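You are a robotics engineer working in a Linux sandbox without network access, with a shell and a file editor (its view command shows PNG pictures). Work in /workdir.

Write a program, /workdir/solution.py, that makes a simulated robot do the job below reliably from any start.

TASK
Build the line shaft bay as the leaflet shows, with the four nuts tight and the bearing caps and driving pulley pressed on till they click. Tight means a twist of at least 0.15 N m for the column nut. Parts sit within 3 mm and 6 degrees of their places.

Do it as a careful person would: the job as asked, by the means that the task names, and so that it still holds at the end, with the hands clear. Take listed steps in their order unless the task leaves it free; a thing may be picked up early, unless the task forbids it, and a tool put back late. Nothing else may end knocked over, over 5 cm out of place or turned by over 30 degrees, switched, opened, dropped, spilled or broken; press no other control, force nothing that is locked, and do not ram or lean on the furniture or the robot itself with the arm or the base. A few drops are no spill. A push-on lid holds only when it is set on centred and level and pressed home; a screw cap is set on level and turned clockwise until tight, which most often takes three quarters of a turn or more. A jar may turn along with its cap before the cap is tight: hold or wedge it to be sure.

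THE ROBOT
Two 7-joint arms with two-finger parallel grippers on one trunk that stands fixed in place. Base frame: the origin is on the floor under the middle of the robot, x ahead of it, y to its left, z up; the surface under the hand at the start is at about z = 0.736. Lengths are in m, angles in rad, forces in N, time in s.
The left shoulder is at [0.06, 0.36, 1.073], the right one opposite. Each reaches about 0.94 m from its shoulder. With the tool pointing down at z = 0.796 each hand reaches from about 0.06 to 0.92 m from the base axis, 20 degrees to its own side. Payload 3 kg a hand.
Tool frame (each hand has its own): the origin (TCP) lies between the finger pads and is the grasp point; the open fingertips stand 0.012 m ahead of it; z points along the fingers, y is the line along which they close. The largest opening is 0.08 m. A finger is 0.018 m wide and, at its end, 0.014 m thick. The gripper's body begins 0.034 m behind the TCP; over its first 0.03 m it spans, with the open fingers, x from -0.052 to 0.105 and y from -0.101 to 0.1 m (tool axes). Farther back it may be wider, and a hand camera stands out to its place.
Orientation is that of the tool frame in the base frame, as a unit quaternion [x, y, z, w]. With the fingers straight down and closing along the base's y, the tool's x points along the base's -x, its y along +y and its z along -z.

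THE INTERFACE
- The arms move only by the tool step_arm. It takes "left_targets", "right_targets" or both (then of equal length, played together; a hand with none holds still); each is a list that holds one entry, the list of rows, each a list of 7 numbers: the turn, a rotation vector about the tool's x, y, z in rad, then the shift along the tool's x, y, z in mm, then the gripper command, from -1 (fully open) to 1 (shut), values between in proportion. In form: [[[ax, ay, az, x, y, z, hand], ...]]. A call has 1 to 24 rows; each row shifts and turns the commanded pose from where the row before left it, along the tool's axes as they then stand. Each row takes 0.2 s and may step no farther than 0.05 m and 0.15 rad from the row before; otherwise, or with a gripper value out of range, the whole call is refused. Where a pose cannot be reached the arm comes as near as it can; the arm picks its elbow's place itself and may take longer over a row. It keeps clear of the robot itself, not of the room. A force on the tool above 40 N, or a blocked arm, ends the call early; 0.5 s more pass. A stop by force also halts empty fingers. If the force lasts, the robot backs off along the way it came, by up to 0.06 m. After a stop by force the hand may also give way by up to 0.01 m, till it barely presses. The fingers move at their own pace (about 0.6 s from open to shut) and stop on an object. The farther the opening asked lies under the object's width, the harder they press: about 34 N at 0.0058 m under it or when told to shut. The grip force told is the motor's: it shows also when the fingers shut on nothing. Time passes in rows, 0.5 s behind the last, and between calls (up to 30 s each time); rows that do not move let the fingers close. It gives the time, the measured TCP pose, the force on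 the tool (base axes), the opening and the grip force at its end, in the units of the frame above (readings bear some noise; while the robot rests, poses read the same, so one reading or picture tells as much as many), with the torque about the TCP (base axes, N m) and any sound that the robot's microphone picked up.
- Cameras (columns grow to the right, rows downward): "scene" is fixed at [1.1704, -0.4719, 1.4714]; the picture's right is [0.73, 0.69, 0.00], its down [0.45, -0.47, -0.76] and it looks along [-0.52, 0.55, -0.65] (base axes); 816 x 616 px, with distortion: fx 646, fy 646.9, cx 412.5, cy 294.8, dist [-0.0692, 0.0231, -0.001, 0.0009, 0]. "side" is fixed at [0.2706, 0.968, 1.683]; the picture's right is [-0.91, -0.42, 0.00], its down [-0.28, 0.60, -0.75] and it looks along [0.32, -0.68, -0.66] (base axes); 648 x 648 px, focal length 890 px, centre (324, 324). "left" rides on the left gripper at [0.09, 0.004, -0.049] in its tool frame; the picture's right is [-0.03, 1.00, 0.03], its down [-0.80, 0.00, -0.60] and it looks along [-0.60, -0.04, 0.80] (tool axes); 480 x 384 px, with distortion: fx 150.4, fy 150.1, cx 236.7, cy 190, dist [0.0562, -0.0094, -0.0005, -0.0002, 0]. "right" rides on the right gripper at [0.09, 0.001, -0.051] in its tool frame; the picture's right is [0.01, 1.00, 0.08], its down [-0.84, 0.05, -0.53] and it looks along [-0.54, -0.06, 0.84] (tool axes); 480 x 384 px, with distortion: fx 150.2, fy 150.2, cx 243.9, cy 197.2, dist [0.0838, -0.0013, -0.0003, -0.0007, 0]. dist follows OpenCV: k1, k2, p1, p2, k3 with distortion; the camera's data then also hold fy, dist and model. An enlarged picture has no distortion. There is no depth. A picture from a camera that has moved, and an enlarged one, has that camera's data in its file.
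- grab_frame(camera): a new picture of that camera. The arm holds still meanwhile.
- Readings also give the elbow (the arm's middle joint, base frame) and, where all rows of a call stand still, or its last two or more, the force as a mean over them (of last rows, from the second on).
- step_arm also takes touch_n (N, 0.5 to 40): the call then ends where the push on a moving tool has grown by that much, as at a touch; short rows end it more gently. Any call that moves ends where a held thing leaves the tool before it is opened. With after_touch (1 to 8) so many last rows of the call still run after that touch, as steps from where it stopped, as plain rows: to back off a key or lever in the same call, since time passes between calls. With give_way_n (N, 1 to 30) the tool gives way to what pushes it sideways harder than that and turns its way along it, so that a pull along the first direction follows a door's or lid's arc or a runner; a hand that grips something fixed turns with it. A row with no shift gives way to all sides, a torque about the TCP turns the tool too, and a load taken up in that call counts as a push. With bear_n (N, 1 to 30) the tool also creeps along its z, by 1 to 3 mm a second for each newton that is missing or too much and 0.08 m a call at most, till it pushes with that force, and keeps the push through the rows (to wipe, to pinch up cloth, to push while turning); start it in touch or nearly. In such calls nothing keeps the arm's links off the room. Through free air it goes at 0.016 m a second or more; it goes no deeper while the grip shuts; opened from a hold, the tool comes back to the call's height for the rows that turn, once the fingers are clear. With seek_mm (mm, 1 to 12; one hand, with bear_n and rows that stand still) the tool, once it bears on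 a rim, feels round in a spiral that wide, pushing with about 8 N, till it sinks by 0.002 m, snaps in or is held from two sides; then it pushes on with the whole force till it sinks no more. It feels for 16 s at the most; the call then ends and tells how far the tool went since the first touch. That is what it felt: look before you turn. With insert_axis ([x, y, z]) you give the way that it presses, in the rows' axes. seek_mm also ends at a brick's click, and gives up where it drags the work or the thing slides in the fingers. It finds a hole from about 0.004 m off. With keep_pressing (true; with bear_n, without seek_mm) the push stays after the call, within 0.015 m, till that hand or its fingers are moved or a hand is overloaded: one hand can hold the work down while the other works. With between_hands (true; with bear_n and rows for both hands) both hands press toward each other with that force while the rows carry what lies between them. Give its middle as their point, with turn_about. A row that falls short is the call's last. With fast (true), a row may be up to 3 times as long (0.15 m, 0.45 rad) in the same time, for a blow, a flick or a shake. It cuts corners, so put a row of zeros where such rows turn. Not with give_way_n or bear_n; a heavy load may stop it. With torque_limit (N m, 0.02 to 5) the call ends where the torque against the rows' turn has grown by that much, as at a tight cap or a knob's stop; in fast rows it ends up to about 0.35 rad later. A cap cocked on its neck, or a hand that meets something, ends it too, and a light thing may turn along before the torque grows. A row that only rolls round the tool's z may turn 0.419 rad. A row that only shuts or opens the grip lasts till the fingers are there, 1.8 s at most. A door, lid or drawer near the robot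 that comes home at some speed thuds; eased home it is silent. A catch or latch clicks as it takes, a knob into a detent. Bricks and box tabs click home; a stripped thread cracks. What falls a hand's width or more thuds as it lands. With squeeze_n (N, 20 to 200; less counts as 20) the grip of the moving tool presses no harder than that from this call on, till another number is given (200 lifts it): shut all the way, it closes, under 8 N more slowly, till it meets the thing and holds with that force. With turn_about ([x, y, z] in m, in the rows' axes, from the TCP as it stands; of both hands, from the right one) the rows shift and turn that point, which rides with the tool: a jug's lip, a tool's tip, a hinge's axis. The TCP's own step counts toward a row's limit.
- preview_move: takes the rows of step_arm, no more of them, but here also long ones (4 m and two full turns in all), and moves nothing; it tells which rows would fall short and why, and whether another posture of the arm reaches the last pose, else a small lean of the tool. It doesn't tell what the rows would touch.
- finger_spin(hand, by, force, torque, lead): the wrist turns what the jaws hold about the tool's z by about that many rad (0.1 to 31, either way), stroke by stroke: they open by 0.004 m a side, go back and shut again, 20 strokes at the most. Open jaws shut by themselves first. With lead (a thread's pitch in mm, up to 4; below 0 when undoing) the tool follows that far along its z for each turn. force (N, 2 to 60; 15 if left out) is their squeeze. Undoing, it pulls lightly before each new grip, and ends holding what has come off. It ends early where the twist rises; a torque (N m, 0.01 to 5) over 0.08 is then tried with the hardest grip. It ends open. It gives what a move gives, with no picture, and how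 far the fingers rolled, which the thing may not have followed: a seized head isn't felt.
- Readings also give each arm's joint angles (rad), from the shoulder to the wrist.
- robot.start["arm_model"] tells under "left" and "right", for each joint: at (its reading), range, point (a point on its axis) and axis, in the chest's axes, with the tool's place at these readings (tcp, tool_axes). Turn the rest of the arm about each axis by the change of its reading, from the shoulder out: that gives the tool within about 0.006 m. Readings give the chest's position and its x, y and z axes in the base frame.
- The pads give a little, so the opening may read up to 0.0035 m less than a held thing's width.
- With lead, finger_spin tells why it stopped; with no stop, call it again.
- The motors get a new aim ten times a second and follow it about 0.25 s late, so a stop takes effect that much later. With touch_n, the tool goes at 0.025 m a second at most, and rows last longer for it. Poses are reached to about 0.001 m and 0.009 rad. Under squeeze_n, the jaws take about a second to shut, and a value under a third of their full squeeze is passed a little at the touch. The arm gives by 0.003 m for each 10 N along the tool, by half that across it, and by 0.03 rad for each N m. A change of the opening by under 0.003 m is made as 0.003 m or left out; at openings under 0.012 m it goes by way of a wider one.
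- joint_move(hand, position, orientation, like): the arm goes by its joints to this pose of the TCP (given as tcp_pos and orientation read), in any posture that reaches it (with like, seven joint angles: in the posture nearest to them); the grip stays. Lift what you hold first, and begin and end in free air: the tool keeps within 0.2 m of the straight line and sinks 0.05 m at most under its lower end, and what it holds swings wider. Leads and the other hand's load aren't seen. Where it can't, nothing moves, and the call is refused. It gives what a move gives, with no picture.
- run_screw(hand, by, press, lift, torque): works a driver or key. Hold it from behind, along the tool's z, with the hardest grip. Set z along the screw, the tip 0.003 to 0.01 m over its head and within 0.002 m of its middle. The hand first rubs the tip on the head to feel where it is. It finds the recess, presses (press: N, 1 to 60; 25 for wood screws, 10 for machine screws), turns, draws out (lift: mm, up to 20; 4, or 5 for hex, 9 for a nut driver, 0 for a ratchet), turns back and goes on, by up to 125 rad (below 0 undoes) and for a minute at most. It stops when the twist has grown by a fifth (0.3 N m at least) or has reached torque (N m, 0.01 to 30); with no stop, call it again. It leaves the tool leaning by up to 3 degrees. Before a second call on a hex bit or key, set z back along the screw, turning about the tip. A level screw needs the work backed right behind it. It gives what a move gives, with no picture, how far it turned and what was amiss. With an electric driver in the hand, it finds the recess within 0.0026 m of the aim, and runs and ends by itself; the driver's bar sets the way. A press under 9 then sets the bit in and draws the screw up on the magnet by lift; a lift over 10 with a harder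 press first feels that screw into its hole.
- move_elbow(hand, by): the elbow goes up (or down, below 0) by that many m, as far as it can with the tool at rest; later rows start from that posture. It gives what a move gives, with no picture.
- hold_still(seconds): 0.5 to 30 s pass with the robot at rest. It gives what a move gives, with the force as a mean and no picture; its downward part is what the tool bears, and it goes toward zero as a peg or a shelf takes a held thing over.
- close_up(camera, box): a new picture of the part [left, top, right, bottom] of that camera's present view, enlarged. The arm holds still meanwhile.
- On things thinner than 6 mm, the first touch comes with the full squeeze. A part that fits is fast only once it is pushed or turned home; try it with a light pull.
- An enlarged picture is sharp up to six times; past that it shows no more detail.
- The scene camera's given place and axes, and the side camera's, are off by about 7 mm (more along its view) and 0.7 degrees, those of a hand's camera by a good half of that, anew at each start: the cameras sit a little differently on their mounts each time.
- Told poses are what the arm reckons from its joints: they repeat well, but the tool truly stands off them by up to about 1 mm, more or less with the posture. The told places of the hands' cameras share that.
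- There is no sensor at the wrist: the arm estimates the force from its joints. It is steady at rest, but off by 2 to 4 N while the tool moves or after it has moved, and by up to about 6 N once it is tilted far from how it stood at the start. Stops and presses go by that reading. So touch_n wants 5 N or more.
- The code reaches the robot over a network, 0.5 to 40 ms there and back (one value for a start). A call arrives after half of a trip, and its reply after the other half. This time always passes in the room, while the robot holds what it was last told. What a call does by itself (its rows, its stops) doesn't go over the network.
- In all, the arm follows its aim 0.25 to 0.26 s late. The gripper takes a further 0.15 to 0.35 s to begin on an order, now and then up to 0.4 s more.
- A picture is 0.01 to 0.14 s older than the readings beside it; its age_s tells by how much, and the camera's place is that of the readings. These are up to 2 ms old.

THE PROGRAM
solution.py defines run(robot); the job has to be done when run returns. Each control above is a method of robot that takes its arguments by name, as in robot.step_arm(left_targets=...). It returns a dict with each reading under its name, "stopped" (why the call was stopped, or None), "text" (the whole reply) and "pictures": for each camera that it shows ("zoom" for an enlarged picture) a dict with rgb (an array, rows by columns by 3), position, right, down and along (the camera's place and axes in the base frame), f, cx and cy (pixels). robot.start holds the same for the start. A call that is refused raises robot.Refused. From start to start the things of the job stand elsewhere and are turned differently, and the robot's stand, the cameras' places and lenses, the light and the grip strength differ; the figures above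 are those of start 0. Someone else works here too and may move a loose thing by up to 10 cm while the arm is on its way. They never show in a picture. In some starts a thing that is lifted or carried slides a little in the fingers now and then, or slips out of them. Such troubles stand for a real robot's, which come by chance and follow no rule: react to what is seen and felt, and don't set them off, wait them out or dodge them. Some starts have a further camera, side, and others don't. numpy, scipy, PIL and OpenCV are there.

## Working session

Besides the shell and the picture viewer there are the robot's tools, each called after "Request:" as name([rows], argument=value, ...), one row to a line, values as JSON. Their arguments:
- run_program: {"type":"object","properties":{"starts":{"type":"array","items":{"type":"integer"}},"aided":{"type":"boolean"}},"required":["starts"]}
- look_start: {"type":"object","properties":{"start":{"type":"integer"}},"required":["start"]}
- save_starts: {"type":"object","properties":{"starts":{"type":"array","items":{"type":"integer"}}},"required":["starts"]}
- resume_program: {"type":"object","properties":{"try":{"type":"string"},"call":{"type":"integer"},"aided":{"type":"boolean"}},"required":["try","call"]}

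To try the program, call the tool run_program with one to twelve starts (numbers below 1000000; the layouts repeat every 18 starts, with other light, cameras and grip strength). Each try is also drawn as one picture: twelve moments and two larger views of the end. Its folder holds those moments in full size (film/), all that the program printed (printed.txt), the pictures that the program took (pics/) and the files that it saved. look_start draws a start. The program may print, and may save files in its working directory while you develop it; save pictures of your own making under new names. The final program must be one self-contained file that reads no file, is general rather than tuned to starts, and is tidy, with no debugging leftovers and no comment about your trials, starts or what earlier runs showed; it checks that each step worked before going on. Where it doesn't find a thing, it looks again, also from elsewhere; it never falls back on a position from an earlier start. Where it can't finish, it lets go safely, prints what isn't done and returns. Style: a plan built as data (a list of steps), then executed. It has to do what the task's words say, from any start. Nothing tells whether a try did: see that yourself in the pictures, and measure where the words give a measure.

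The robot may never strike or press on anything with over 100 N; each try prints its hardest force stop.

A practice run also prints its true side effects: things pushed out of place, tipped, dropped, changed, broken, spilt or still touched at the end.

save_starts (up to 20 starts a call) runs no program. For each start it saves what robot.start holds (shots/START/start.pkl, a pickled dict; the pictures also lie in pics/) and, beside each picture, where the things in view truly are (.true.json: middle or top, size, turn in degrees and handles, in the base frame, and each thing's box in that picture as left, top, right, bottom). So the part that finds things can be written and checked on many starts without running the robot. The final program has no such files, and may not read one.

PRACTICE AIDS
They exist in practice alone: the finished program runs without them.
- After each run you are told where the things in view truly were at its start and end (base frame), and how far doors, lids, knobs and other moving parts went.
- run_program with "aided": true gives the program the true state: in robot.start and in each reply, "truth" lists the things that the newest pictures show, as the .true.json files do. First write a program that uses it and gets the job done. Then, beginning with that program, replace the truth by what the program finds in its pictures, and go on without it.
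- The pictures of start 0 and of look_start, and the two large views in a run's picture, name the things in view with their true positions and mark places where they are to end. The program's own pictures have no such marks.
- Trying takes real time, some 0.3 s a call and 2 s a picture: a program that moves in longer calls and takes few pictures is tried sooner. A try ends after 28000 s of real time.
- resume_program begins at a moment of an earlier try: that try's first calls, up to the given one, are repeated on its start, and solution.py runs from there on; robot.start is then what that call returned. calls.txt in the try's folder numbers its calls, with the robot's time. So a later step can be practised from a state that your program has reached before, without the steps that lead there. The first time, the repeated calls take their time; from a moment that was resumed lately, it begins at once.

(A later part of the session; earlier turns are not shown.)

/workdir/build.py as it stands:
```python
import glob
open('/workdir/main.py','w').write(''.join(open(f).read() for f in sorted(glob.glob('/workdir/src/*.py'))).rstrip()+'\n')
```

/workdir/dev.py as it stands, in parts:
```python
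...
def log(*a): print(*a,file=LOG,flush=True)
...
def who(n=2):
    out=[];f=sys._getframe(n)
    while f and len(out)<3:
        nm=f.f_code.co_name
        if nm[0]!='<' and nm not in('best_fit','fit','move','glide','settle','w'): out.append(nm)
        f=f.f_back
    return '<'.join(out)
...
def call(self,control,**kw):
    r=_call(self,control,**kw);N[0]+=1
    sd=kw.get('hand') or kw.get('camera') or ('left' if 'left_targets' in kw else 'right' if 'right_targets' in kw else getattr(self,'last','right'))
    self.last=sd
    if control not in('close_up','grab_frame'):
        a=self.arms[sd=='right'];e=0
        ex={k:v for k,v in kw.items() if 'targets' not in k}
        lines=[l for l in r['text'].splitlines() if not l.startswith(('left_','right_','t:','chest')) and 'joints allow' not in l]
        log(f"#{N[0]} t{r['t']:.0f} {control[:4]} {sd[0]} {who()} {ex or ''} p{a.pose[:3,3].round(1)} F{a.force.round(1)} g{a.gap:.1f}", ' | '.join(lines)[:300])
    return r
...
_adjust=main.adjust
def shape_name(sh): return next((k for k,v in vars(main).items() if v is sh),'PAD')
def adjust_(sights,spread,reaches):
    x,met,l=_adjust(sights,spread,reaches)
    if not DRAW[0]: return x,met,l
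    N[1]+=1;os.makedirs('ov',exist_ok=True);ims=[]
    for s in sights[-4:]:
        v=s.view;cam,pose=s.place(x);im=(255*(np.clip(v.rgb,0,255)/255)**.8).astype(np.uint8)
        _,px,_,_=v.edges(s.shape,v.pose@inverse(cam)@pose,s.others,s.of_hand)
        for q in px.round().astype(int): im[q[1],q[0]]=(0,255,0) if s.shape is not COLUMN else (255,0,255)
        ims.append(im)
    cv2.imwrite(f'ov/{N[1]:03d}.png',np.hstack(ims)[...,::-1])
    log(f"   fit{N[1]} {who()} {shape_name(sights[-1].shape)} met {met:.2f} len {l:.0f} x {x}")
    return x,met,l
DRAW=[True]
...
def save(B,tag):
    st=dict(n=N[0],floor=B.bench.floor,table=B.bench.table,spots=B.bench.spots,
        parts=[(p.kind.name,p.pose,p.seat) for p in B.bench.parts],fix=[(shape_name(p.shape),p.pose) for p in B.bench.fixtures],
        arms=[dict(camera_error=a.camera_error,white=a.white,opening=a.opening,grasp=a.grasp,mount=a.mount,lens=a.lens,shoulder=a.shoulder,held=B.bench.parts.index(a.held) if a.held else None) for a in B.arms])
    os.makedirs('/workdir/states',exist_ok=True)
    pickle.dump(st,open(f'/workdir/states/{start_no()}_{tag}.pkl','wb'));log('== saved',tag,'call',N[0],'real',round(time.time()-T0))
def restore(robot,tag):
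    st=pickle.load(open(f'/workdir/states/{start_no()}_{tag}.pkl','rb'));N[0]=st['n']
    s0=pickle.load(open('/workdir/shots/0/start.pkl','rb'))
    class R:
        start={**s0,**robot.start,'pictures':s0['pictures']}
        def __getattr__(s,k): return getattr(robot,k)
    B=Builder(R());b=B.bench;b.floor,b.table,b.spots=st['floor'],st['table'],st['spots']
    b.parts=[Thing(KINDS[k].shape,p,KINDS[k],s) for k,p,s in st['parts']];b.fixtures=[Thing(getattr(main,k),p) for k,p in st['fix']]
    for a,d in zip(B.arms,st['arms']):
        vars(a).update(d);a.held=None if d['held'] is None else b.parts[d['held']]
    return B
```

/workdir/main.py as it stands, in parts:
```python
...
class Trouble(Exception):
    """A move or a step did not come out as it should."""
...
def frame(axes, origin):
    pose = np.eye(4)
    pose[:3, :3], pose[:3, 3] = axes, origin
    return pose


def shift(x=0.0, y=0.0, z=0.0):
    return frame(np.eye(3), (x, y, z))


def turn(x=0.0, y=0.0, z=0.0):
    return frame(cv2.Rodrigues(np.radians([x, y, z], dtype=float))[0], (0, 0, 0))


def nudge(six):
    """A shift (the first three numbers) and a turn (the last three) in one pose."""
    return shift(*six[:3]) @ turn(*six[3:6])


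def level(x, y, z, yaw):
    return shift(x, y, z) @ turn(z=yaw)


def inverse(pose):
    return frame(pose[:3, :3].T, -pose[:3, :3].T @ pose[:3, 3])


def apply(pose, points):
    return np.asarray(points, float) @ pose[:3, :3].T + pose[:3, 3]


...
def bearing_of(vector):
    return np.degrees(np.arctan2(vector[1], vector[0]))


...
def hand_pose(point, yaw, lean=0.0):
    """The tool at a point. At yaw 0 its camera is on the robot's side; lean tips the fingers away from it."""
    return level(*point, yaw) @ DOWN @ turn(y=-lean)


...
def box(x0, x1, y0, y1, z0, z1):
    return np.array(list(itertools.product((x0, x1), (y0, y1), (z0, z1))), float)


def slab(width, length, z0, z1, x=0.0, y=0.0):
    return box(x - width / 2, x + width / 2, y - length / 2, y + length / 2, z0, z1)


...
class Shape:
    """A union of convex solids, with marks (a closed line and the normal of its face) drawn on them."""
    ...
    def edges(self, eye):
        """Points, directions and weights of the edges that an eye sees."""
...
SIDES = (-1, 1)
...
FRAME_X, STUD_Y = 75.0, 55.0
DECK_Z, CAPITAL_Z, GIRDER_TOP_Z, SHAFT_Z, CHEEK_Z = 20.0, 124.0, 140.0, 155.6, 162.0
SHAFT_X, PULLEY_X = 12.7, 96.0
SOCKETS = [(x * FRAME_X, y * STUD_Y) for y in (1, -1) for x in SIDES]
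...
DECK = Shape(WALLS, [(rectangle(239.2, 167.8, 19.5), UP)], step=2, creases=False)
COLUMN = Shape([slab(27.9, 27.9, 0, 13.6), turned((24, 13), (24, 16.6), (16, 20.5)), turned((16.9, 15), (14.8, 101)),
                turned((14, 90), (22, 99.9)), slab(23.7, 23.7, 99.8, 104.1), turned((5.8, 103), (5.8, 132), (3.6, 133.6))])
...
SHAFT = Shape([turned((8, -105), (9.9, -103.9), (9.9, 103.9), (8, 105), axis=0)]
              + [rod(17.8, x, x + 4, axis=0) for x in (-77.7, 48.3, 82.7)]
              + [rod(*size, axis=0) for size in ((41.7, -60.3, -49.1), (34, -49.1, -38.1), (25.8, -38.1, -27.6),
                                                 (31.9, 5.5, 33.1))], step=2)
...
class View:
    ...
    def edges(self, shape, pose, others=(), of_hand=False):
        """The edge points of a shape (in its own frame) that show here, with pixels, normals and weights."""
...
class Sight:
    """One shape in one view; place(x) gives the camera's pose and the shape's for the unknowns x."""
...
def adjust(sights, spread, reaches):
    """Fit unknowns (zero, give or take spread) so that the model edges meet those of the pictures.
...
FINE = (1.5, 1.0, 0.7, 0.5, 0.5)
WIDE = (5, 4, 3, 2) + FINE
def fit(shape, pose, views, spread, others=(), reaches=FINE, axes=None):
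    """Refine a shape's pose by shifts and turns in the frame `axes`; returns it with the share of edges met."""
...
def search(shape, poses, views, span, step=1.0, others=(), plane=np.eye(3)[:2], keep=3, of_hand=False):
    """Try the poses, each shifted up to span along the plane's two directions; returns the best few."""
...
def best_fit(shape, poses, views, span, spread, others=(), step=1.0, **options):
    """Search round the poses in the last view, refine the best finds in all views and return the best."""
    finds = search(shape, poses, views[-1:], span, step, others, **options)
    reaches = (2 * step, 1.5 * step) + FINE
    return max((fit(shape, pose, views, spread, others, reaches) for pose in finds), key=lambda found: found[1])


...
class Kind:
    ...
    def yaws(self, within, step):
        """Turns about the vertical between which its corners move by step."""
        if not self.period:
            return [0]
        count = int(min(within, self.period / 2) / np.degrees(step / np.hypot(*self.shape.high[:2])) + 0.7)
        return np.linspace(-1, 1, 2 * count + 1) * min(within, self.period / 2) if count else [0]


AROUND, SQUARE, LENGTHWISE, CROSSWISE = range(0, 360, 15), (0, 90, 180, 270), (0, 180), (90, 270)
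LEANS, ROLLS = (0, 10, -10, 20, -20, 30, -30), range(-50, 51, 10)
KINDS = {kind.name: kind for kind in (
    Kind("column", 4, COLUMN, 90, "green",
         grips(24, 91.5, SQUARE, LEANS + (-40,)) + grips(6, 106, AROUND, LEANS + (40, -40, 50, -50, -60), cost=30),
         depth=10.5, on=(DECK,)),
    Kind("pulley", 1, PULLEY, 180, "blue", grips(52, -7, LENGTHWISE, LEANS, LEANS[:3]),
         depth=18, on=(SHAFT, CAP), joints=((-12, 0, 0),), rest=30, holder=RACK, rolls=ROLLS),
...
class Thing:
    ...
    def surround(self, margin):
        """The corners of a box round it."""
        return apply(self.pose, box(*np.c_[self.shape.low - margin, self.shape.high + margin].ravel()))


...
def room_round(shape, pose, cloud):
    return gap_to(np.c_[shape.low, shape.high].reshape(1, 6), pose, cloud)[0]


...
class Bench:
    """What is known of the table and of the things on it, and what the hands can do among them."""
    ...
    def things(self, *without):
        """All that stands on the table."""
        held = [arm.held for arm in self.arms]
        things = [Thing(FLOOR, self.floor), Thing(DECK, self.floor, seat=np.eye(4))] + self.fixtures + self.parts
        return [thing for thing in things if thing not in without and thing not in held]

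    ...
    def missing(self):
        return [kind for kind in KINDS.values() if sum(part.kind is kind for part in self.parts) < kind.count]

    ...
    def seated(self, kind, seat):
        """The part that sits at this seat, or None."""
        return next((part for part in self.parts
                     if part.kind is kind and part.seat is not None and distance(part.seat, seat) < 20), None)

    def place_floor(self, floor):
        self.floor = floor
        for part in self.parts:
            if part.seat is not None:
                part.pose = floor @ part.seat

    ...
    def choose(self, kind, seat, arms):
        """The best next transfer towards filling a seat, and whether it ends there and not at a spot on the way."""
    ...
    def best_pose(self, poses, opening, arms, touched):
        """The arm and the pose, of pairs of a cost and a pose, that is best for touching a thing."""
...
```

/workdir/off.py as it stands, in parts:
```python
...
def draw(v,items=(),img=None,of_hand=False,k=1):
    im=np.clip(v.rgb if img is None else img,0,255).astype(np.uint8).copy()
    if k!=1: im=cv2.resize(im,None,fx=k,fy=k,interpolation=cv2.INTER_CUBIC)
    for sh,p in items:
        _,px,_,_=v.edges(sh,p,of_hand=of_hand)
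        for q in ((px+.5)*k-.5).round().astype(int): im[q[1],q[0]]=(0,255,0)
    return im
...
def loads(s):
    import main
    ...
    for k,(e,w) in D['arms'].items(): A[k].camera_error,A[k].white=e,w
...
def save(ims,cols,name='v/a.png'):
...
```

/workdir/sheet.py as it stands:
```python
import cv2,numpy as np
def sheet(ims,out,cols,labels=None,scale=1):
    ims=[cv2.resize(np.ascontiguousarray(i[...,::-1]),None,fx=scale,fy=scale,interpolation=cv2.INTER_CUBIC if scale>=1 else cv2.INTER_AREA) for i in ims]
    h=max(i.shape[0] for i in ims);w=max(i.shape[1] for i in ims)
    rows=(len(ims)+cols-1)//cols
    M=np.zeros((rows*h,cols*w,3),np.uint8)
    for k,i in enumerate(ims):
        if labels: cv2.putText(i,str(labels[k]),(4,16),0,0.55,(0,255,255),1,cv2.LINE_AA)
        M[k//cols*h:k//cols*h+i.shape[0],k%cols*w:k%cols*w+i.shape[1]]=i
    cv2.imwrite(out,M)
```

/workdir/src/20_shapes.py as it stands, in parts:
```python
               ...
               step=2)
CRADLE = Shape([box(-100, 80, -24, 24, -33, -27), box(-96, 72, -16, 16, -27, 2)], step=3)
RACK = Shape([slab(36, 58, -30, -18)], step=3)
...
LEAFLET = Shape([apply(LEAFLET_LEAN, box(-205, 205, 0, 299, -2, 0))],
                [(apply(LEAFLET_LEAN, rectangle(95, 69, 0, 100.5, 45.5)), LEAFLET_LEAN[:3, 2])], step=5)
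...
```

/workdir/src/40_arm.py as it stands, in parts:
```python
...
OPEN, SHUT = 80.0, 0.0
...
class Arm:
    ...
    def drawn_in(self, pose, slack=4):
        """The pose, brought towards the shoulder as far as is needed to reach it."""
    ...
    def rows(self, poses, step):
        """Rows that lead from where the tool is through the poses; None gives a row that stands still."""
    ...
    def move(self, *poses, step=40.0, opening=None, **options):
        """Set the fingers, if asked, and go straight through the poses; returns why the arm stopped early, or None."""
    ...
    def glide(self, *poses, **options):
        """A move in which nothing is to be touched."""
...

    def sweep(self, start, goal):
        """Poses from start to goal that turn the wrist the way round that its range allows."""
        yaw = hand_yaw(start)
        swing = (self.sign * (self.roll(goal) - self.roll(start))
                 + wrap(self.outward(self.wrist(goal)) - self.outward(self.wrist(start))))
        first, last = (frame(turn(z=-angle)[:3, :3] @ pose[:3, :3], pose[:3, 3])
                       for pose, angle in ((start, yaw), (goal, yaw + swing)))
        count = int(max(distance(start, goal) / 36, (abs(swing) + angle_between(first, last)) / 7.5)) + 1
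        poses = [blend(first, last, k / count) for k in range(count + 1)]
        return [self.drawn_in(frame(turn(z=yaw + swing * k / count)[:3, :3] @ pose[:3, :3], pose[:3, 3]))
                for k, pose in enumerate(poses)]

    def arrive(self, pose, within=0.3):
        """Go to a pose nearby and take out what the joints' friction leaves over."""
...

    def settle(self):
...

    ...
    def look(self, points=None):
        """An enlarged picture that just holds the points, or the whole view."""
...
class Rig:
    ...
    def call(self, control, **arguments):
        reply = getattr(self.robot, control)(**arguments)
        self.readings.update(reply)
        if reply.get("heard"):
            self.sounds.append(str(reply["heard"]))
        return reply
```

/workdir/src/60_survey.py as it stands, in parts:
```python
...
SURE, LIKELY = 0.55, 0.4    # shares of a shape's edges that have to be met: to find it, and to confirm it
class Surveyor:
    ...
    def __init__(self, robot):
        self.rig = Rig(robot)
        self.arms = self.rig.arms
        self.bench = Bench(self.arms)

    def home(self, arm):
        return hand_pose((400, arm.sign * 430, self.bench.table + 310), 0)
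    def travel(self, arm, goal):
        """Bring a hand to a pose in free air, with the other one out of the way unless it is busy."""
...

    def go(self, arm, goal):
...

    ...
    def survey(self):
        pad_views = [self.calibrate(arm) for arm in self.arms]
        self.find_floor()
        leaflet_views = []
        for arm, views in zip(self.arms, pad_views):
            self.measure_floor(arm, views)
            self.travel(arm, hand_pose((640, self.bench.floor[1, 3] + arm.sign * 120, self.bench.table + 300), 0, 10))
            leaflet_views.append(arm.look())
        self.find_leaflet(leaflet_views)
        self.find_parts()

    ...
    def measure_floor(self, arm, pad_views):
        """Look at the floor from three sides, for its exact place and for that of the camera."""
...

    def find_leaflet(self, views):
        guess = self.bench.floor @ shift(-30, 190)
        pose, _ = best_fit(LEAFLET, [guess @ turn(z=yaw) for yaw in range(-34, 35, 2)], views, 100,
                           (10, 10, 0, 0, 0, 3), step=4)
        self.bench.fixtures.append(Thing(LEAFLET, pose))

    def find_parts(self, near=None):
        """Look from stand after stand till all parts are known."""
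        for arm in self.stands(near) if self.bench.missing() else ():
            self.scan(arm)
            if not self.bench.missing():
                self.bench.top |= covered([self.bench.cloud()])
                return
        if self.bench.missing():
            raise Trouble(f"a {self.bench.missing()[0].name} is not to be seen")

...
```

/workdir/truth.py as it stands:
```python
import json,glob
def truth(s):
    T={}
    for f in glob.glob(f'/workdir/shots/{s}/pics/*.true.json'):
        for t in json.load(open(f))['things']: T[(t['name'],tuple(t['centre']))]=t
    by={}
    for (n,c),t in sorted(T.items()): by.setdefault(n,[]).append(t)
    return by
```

View /workdir/v/a.png

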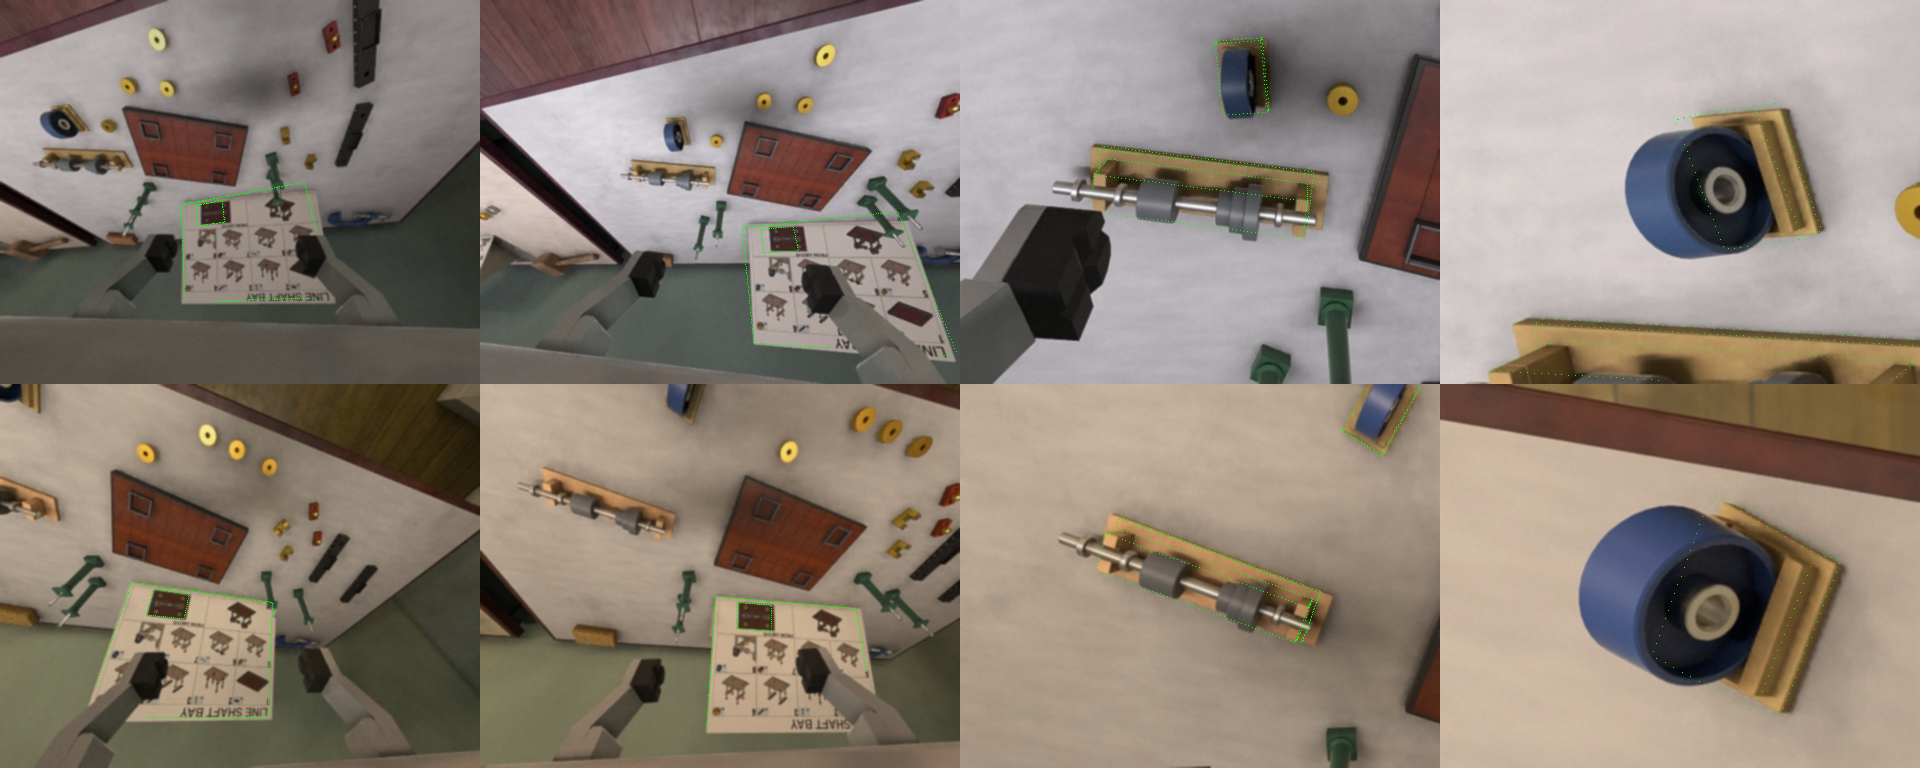

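```bash
cd /workdir && python - <<'EOF'
s=open('src/20_shapes.py').read()
s=s.replace("CRADLE = Shape([box(-100, 80, -24, 24, -33, -27), box(-96, 72, -16, 16, -27, 2)], step=3)",
"CRADLE = Shape([box(-105, 78, -24, 24, -32.5, -26.5)] + [slab(16, 34, -26.5, 4, x) for x in (-88, 65)], step=3)")
open('src/20_shapes.py','w').write(s)
EOF
python build.py; cat > t14.py <<'EOF'
from off import *
ims=[]
for s in (0,7):
    D=loads(s);V=[v for w,sd,v,wide in D['views'] if w.startswith('survey')]
    t=time.time();g=D['floor']@shift(-30,190)
    for f in search(LEAFLET,[g@turn(z=y) for y in range(-44,45,2)],V,160,4):
        p,met=fit(LEAFLET,f,V,(10,10,0,0,0,3),reaches=(8,6)+FINE);q=inverse(D['floor'])@p
        print(s,q[:2,3],bearing_of(q[:3,0]),met,time.time()-t)
    ims+=[draw(v,[(LEAFLET,p)]) for v in V]
save(ims,4)
EOF
python t14.py
```

```text
0 [-160.95  144.86] 17.430270725362682 0.5604369517840795 4.118700981140137
0 [-160.81  144.96] 17.551344569625797 0.5570030360662637 4.137123107910156
0 [-161.    144.86] 17.40453643985197 0.563807489862978 4.155534982681274
7 [-112.68  152.4 ] 10.85155184831415 0.7610773084243347 3.691415309906006
7 [-125.13  149.88] 10.887987415947853 0.6941184177410751 3.710167646408081
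7 [-112.73  152.43] 10.82887922904566 0.7611573246328421 3.728891372680664
```

```bash
cd /workdir && python - <<'EOF'
s=open('src/60_survey.py').read()
s=s.replace('''        leaflet_views = []
        for arm, views in zip(self.arms, pad_views):
            self.measure_floor(arm, views)
            self.travel(arm, hand_pose((640, self.bench.floor[1, 3] + arm.sign * 120, self.bench.table + 300), 0, 10))
            leaflet_views.append(arm.look())
        self.find_leaflet(leaflet_views)
''','''        for arm, views in zip(self.arms, pad_views):
            self.measure_floor(arm, views)
        self.find_leaflet()
''')
a=s.index("    def find_leaflet");b=s.index("    def find_parts")
s=s[:a]+'''    def find_leaflet(self):
        """The leaflet stands behind the floor, where the hands have to keep clear of it."""
        bench = self.bench
        poses = [bench.floor @ level(-30, 220, 0, yaw) for yaw in range(-44, 45, 2)]
        for aside in (120, 30, 220):
            views = []
            for arm in self.arms[::-1]:
                self.travel(arm, hand_pose((640, bench.floor[1, 3] + arm.sign * aside, bench.table + 300), 0, 10))
                views.append(arm.look())
            pose, met = max((fit(LEAFLET, find, views, (10, 10, 0, 0, 0, 3), reaches=(8, 6) + FINE)
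                             for find in search(LEAFLET, poses, views, 190, 4)), key=lambda found: found[1])
            if met > 0.45:
                bench.fixtures.append(Thing(LEAFLET, pose))
                return

'''+s[b:]
open('src/60_survey.py','w').write(s)
s=open('src/40_arm.py').read()
s=s.replace('''    def sweep(self''','''    def bear_down(self, force, **options):
        """Press straight down with a force, however the hand leans."""
        self.move(None, None, bear_n=force, insert_axis=[float(value) for value in -self.pose[2, :3]], **options)

    def sweep(self''')
s=s.replace('''            self.sounds.append(str(reply["heard"]))
        return reply
''','''            self.sounds.append(str(reply["heard"]))
        return reply

    def move_both(self, *poses):
        """One short step of both hands at once."""
        for arm in self.arms:
            arm.settled = False
        self.call("step_arm", **{f"{arm.side}_targets": [arm.rows([pose], 40)] for arm, pose in zip(self.arms, poses)})

    @property
    def clicked(self):
        return any("snap" in sound or "click" in sound for sound in self.sounds)
''')
open('src/40_arm.py','w').write(s)
EOF
cat > src/70_skills.py <<'EOF'
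# ---------------------------------------------------------------- handling the parts

class Builder(Surveyor):
    """Takes parts, puts them in their seats and makes them fast."""

    # seeing closely

    def sight(self, arm, part, views, span):
        """Add a picture of a loose part to the views and correct its pose; a part that has gone is forgotten."""
        kind = part.kind
        views.append(arm.look(part.surround(span + 4)))
        poses = [part.pose @ turn(z=yaw) for yaw in (kind.yaws(12, 1.5) if len(views) == 1 else (0,))]
        pose, met = best_fit(part.shape, poses, views, span, (2, 2, 1, 0, 0, 3 if kind.period else 0), self.hiders(part))
        if met < LIKELY:
            self.forget(part)
            raise Trouble(f"the {kind.name} is not where it was")
        part.pose = pose

    def forget(self, part):
        self.bench.parts.remove(part)
        self.last_seen = part.pose

    def sight_held(self, arm):
        """Measure how the held part sits in the fingers; returns how far that is from what was thought."""
        part, before = arm.held, arm.grasp
        arm.settle()
        part.pose = arm.pose @ arm.grasp
        views = [arm.look(part.surround(8))]
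        if np.ptp(part.shape.corners, axis=0).max() > 80:
            views += [arm.look(apply(part.pose @ shift(*joint), slab(50, 50, -22, 22))) for joint in part.kind.joints]
        pose, met = fit(part.shape, part.pose, views, (0.7, 0.3, 0.5, 0.3, 0.7, 0.4), reaches=(2,) + FINE, axes=arm.pose)
        if met < 0.65:
            pitches = [arm.pose @ turn(y=pitch) @ arm.grasp for pitch in np.arange(-15, 16, 1.5)]
            for find in search(part.shape, pitches, views, 12, plane=arm.pose[:3, [0, 2]].T):
                slid = fit(part.shape, find, views, (2, 0.3, 2, 0.5, 3, 0.8), reaches=(2,) + FINE, axes=arm.pose)
                if slid[1] > met + 0.08:
                    pose, met = slid
        if met > 0.25:
            arm.grasp = inverse(arm.pose) @ pose
        return np.linalg.norm(apply(arm.grasp, part.kind.joints) - apply(before, part.kind.joints), axis=1).max()

    def sight_floor(self, arm):
        """Follow the floor if it has shifted a little."""
        bench = self.bench
        view, hiders = arm.look(apply(bench.floor, slab(270, 196, 10, 30))), self.hiders(Thing(DECK, bench.floor))
        floor, met = fit(DECK, bench.floor, [view], (3, 3, 0, 0, 0, 1.5), hiders, WIDE)
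        if met < LIKELY:
            self.floor_moved = True
            raise Trouble("the bay floor is not where it was")
        bench.place_floor(floor)

    def sight_seat(self, arm, kind, seat, views):
        """Add pictures of the places where a part is to sit; returns the floor's pose as they tell it."""
        floor = self.bench.floor
        views += [arm.look(apply(floor @ seat @ shift(*joint), slab(52, 52, -18, 18))) for joint in kind.joints]
        supports = [thing for thing in self.bench.things() if thing.seat is not None and thing.shape in kind.on]

        def placer(camera, thing):
            return lambda x: (camera, floor @ nudge(x) @ thing.seat)

        sights = [Sight(view, thing.shape, placer(view.pose, thing), self.hiders(thing))
                  for view in views for thing in supports
                  if thing.shape is DECK or any(room_round(thing.shape, thing.seat, apply(seat, [joint])) < 25
                                                for joint in kind.joints)]
        x, met, _ = adjust(sights, (2, 2, 1, 0, 0, 0.5 if len(kind.joints) > 1 else 0), (3, 2) + FINE)
        if met < 0.3:
            raise Trouble(f"the seat of the {kind.name} is not to be seen")
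        return floor @ nudge(x)

    def inspect(self, arm, part, floor):
        """Check that a part which was let go sits in its seat; if not, it counts as loose again."""
        pose = floor @ part.seat
        views = [arm.look(apply(pose @ shift(*joint), slab(52, 52, -10, 30))) for joint in part.kind.joints]
        found, met = fit(part.shape, pose, views, (0.5, 0.5, 3, 1, 1, 1), self.hiders(part), (4, 3, 2) + FINE)
        off = np.linalg.norm(apply(found, part.kind.joints) - apply(pose, part.kind.joints), axis=1).max()
        if met < 0.3:
            self.forget(part)
            raise Trouble(f"the {part.kind.name} is not in its seat")
        if off > 2.5:
            part.pose, part.seat = found, None
            raise Trouble(f"the {part.kind.name} is {off:.1f} mm off its seat")

    # taking and setting down

    def take(self, way):
        arm, part, grip, views = way.arm, way.part, way.grip, []
        self.travel(arm, shift(z=80) @ part.pose @ grip.pose)
        arm.move(opening=way.opening)
        self.sight(arm, part, views, 9)
        arm.glide(arm.drawn_in(shift(z=35) @ part.pose @ grip.pose))
        self.sight(arm, part, views, 3)
        arm.arrive(part.pose @ grip.pose, 0.5)
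        arm.move(opening=SHUT)
        arm.settle()
        arm.width = grip.width
        if not arm.grips_part:
            self.forget(part)
            raise Trouble(f"the fingers missed the {part.kind.name}")
        arm.held, arm.grasp, self.taken_from = part, inverse(arm.pose) @ part.pose, part.pose
        arm.grasp[1, 3] = 0
        arm.glide(shift(z=25) @ arm.pose, step=10)
        self.sight_held(arm)

    def release(self, arm, pose, seat=None):
        part, arm.held = arm.held, None
        part.pose, part.seat = pose, seat
        arm.move(opening=arm.width + 7)
        arm.glide(arm.drawn_in(shift(z=45) @ arm.pose), step=15)
        return part

    def set_down(self, arm, spot):
        self.travel(arm, shift(z=25) @ spot @ inverse(arm.grasp))
        self.sight_held(arm)
        rest = spot @ inverse(arm.grasp)
        arm.glide(shift(z=5) @ rest, step=10)
        arm.move(shift(z=-2) @ rest, step=2, touch_n=6)
        self.release(arm, spot)

    def fetch(self, kind, seat, arms):
        """Get a part into a hand that reaches the seat with it; returns the arm and the seat as the part will lie."""
        while not any(arm.held for arm in arms):
            way, direct = self.bench.choose(kind, seat, arms)
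            self.take(way)
            self.aim = inverse(self.bench.floor) @ way.goal
            if not direct:
                self.set_down(way.arm, way.goal)
        self.rig.sounds.clear()
        return next(arm for arm in arms if arm.held), self.aim

    # the steps of the plan

    def place(self, kind, seat):
        """Lower a part into its seat and push it home."""
        arm, seat = self.fetch(kind, seat, self.arms)
        bench, views = self.bench, []
        self.travel(arm, shift(z=kind.depth + 50) @ bench.floor @ seat @ inverse(arm.grasp) @ shift(y=30))
        self.sight_floor(arm)
        floor = self.sight_seat(arm, kind, seat, views)
        arm.glide(arm.drawn_in(shift(z=kind.depth + 10) @ floor @ seat @ inverse(arm.grasp)), step=20)
        self.sight_held(arm)
        floor = self.sight_seat(arm, kind, seat, views)
        home = floor @ seat @ inverse(arm.grasp)
        arm.arrive(shift(z=kind.depth + 2) @ home)
        arm.move(shift(z=-0.5) @ home, step=3, touch_n=7)
        for options in ({}, {"seek_mm": 2}):
            arm.bear_down(12, **options)
            if arm.pose[2, 3] < home[2, 3] + 2:
                self.inspect(arm, self.release(arm, bench.floor @ seat, seat), floor)
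                return
        raise Trouble(f"the {kind.name} does not go into its seat")

    def locate(self, arm, part, views):
        """Add a picture of a seated part to the views; returns its pose as this hand sees it."""
        views.append(arm.look(part.surround(8)))
        poses = [shift(z=up) @ part.pose for up in (0, -2, -4, -6, 2)]
        pose, met = max((fit(part.shape, pose, views, (1, 1, 3, 0, 0, 0), self.hiders(part), (3, 2) + FINE) for pose in poses),
                        key=lambda found: found[1])
        if met < 0.3:
            raise Trouble(f"the {part.kind.name} is not to be seen in its seat")
        return pose

    def tighten(self, kind, seat):
        """Run a nut down its stud, stroke by stroke, till the shut fingers slip round it."""
        nut, opening = self.bench.seated(kind, seat), 33
        arm, stroke = self.bench.stroke(nut, opening)
        seat = shift(*(self.bench.floor @ seat)[:3, 3])
        self.travel(arm, shift(z=50) @ seat @ stroke[0])
        arm.move(opening=opening)
        views = []
        centre = self.locate(arm, nut, views)
        arm.glide(*(shift(z=25) @ seat @ pose for pose in stroke[:len(stroke) // 2]))
        centre = self.locate(arm, nut, views)
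        seat[:2, 3] = centre[:2, 3]
        arm.glide(*(shift(z=25) @ seat @ pose for pose in stroke[len(stroke) // 2::-1]))
        arm.arrive(seat @ stroke[0])
        turned_by, swing = 0.0, 7.5 * (len(stroke) - 1)
        while turned_by < 2900:
            arm.move(*(shift(z=-0.4 - k / 48) @ seat @ pose for k, pose in enumerate(stroke) if k), opening=SHUT)
            arm.move(*(seat @ pose for pose in stroke[-2::-1]), opening=opening)
            turned_by += swing
        arm.glide(arm.drawn_in(shift(z=30) @ arm.pose), step=15)
        self.locate(arm, nut, [])
        nut.seat[2, 3] = GIRDER_TOP_Z
        self.bench.place_floor(self.bench.floor)

    def press(self, kind, seat):
        """Push a cap down with the shut fingertips till it clicks."""
        cap = self.bench.seated(kind, seat)
        top = shift(*apply(cap.pose, (0, 0, cap.shape.high[2])))
        poses = [(0, top @ hand_pose((0, 0, 0), yaw, lean) @ shift(z=-12)) for yaw in AROUND for lean in (0, 10, 20)]
        arm, pose = self.bench.best_pose(poses, SHUT, self.arms, cap)
        self.travel(arm, shift(z=30) @ pose)
        pose = self.locate(arm, cap, []) @ inverse(cap.pose) @ pose
        arm.move(opening=SHUT)
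        arm.arrive(shift(z=3) @ pose, 0.5)
        for force in (20, 28, 36):
            if not self.rig.clicked:
                arm.bear_down(force)
        arm.glide(arm.drawn_in(shift(z=30) @ pose), step=15)
        if not self.rig.clicked:
            raise Trouble("the cap did not click")

    def mount(self, kind, seat):
        """Slide the pulley onto the shaft and press it till it clicks, with the other hand behind the shaft's far end."""
        back, arm = self.arms
        bench, shaft = self.bench, self.bench.seated(KINDS["shaft"], SHAFT_SEAT)
        end = SHAFT_SEAT @ shift(SHAFT.low[0])
        poses = [(0, bench.floor @ end @ turn(x=roll) @ shift(-9, 0, 5) @ hand_pose((0, 0, 0), -90))
                 for roll in ROLLS]
        behind = inverse(bench.floor) @ bench.best_pose(poses, SHUT, [back], shaft)[1]
        views = []
        self.travel(back, bench.floor @ shift(-30, 0, 50) @ behind)
        back.move(opening=SHUT)
        floor = self.sight_seat(back, kind, end @ shift(12), views)
        back.glide(floor @ shift(-25, 0, 15) @ behind, step=20)
        floor = self.sight_seat(back, kind, end @ shift(12), views)
        back.glide(floor @ shift(-8) @ behind, step=10)
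        back.arrive(floor @ shift(-0.5) @ behind)
        back.busy = True

        arm, seat = self.fetch(kind, shift(25) @ seat, [arm])
        seat, views = shift(-25) @ seat, []
        self.travel(arm, bench.floor @ shift(45, 0, 70) @ seat @ inverse(arm.grasp))
        floor = self.sight_seat(arm, kind, seat, views)
        arm.glide(floor @ shift(30, 0, 38) @ seat @ inverse(arm.grasp), step=20)
        floor = self.sight_seat(arm, kind, seat, views)
        self.sight_held(arm)
        home, axis = floor @ seat @ inverse(arm.grasp), floor[:3, 0]
        arm.glide(shift(*axis * 25) @ home, step=15)
        arm.arrive(shift(*axis * 20) @ home)
        arm.move(shift(*axis * -1) @ home, step=3, touch_n=6)
        for _ in range(14):
            if self.rig.clicked:
                break
            self.rig.move_both(shift(*axis * 0.8) @ back.pose, shift(*axis * -0.8) @ arm.pose)
        arm.look(apply(arm.pose, slab(60, 60, -30, 30)))
        self.release(arm, bench.floor @ seat, seat)
        back.glide(shift(*axis * -10) @ back.pose, step=5)
        back.busy = False

    def recover(self):
        """Get the hands clear after a trouble and look for what is missing."""
        for arm in self.arms:
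            if arm.held and not arm.grips_part:
                arm.held.pose = arm.pose
                self.forget(arm.held)
                arm.held = None
            if arm.pose[2, 3] < self.bench.table + 220:
                arm.move(arm.drawn_in(shift(z=40) @ arm.pose), step=10, opening=None if arm.held else arm.gap + 8)
            arm.busy = False
        self.find_parts(self.last_seen)


EOF
cat > src/80_plan.py <<'EOF'
# ---------------------------------------------------------------- the plan

SHAFT_SEAT = shift(SHAFT_X, 0, SHAFT_Z)
FRAMES = [side * FRAME_X for side in SIDES]

# Each step: what is done, to which kind of part, and at which seat in the floor's frame.
PLAN = [
    *[(Builder.place, "column", shift(x, y, DECK_Z)) for x, y in SOCKETS],
    *[(Builder.place, "girder", shift(x, 0, CAPITAL_Z)) for x in FRAMES],
    *[step for x, y in SOCKETS for step in ((Builder.place, "nut", shift(x, y, GIRDER_TOP_Z + 6.7)),
                                            (Builder.tighten, "nut", shift(x, y, GIRDER_TOP_Z)))],
    *[(Builder.place, "bearing", shift(x, 0, GIRDER_TOP_Z)) for x in FRAMES],
    (Builder.place, "shaft", SHAFT_SEAT),
    *[step for x in FRAMES for step in ((Builder.place, "cap", shift(x, 0, CHEEK_Z + 1)),
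                                        (Builder.press, "cap", shift(x, 0, CHEEK_Z)))],
    (Builder.mount, "pulley", SHAFT_SEAT @ shift(PULLEY_X)),
]
EOF
python - <<'EOF'
s=open('/workdir/src/60_survey.py').read()
s=s.replace('''        self.bench = Bench(self.arms)
''','''        self.bench = Bench(self.arms)
        self.last_seen = None
''')
open('/workdir/src/60_survey.py','w').write(s)
s=open('/workdir/dev.py').read()
s=s.replace("'move','glide','settle','w')","'move','glide','settle','w','bear_down','move_both')")
s=s.replace("""F{a.force.round(1)} g{a.gap:.1f}\"""","""F{a.force.round(1)} M{a.twist:.2f} g{a.gap:.1f}\"""")
s=s.replace("ex={k:v for k,v in kw.items() if 'targets' not in k}","ex={k:v for k,v in kw.items() if 'targets' not in k and k not in('seconds','insert_axis')}")
s=s.replace("spots=B.bench.spots,","top=B.bench.top,aim=getattr(B,'aim',None),sounds=B.rig.sounds,").replace("b.floor,b.table,b.spots=st['floor'],st['table'],st['spots']","b.floor,b.table,b.top,B.aim,B.rig.sounds=st['floor'],st['table'],st['top'],st['aim'],st['sounds']")
s=s.replace("opening=a.opening,","opening=a.opening,width=a.width,")
s=s.replace('''def adjust_(sights,spread,reaches):
    x,met,l=_adjust(sights,spread,reaches)
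    if not DRAW[0]: return x,met,l
''','''def adjust_(sights,spread,reaches):
    x,met,l=_adjust(sights,spread,reaches)
    if not DRAW[0] or (who().startswith('identify') and met<.45): return x,met,l
''')
s=s.replace('''    for s in sights[-4:]:
        v=s.view;cam,pose=s.place(x);im=(255*(np.clip(v.rgb,0,255)/255)**.8).astype(np.uint8)
        _,px,_,_=v.edges(s.shape,v.pose@inverse(cam)@pose,s.others,s.of_hand)
        for q in px.round().astype(int): im[q[1],q[0]]=(0,255,0) if s.shape is not COLUMN else (255,0,255)
        ims.append(im)
    cv2.imwrite(f'ov/{N[1]:03d}.png',np.hstack(ims)[...,::-1])
''','''    ims={}
    for s in sights:
        v=s.view;cam,pose=s.place(x)
        if id(v) not in ims: ims[id(v)]=(255*(np.clip(v.rgb,0,255)/255)**.8).astype(np.uint8)
        _,px,_,_=v.edges(s.shape,v.pose@inverse(cam)@pose,s.others,s.of_hand)
        for q in px.round().astype(int): ims[id(v)][q[1],q[0]]=(0,255,0) if s.shape is not COLUMN else (255,0,255)
    cv2.imwrite(f'ov/{N[1]:03d}.jpg',np.hstack(list(ims.values())[-4:])[...,::-1],[1,92])
''')
s+='''def run_plan(robot,first=0,last=99,tries=3):
    B=restore(robot,str(first)) if first else Builder(robot)
    try:
        if not first: B.survey()
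        for k,(action,name,seat) in list(enumerate(PLAN))[first:last]:
            save(B,str(k));log('=====',k,action.__name__,name)
            for t in range(tries):
                try: action(B,KINDS[name],seat);break
                except Trouble as e:
                    log('!!',e);print('!!',k,name,N[0],e);B.recover()
            else: raise Trouble('gave up')
        save(B,str(k+1))
        for a in B.arms: B.go(a,B.home(a))
    except (Trouble,robot.Refused) as e: log('!!!!',e);print('FAILED',N[0],e)
    print('real',round(time.time()-T0))
'''
open('/workdir/dev.py','w').write(s)
EOF
python build.py; cat > solution.py <<'EOF'
import sys
sys.path.insert(0,'/workdir')
from dev import *
def run(robot): run_plan(robot)
EOF
df -h /workdir | tail -1; du -sh runs
```

```text
/dev/vda        252G  2.5G   79G   4% /
358M	runs
```

Request:
run_program(starts=[1])

```text
start 1: the program ran to its end; ended at 1482 s after 921 calls; force stops 0; side effects: none; picture: runs/017_start1/film.png
truly, at the start (base frame, m): bay floor middle [0.807, -0.135, 0.753], turned -106.0 degrees; bay column middle [0.818, 0.034, 0.805], turned -53.0 degrees; bay column middle [0.893, 0.085, 0.805], turned -89.0 degrees; bay column middle [0.788, -0.302, 0.805], turned -71.0 degrees; bay column middle [0.892, -0.383, 0.805], turned -109.0 degrees; bay girder middle [0.77, 0.234, 0.749], turned -99.0 degrees; shaft bearing middle [0.571, 0.089, 0.753], turned 80.0 degrees; bay girder middle [0.778, 0.319, 0.749], turned -111.0 degrees; shaft bearing middle [0.719, 0.115, 0.753], turned 52.0 degrees; line shaft middle [0.711, -0.425, 0.771], turned 172.0 degrees; column nut middle [0.633, -0.122, 0.746], turned -104.0 degrees; column nut middle [0.673, -0.032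, 0.746], turned -66.0 degrees; column nut middle [0.561, -0.047, 0.746], turned -101.0 degrees; column nut middle [0.612, -0.238, 0.746], turned -118.0 degrees; bearing cap middle [0.661, 0.099, 0.75], turned -80.0 degrees; bearing cap middle [0.806, 0.148, 0.75], turned -94.0 degrees
truly, at the end (base frame, m): bay floor middle [0.807, -0.135, 0.753], turned -106.0 degrees; bay column middle [0.785, 0.007, 0.767], turned -8.0 degrees; bay column middle [0.733, -0.191, 0.825], turned -106.0 degrees; bay column middle [0.894, -0.016, 0.766], turned 93.0 degrees; bay column middle [0.839, -0.222, 0.825], turned -18.0 degrees; bay girder middle [0.786, -0.207, 0.874], turned 74.0 degrees; shaft bearing middle [0.571, 0.089, 0.753], turned 80.0 degrees; bay girder middle [0.85, 0.043, 0.754], turned -100.0 degrees; shaft bearing middle [0.719, 0.115, 0.753], turned 52.0 degrees; line shaft middle [0.711, -0.425, 0.771], turned 172.0 degrees; column nut middle [0.633, -0.122, 0.746], turned -104.0 degrees; column nut middle [0.839, -0.222, 0.887], turned -95.0 degrees; column nut middle [0.907, 0.043, 0.751], turned -12.0 degrees; column nut middle [0.798, 0.069, 0.751], turned -12.0 degrees; bearing cap middle [0.661, 0.099, 0.75], turned -80.0 degrees; bearing cap middle [0.806, 0.148, 0.75], turned -94.0 degrees
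!! 0 column 163 the column slipped out of the fingers
!! 3 column 312 the column slipped out of the fingers
!! 8 nut 706 the nut slipped out of the fingers
!! 11 nut 910 the nut is not to be seen in its seat
!! 11 nut 915 the nut is not to be seen in its seat
!! 11 nut 920 the nut is not to be seen in its seat
FAILED 921 gave up
real 1408
```

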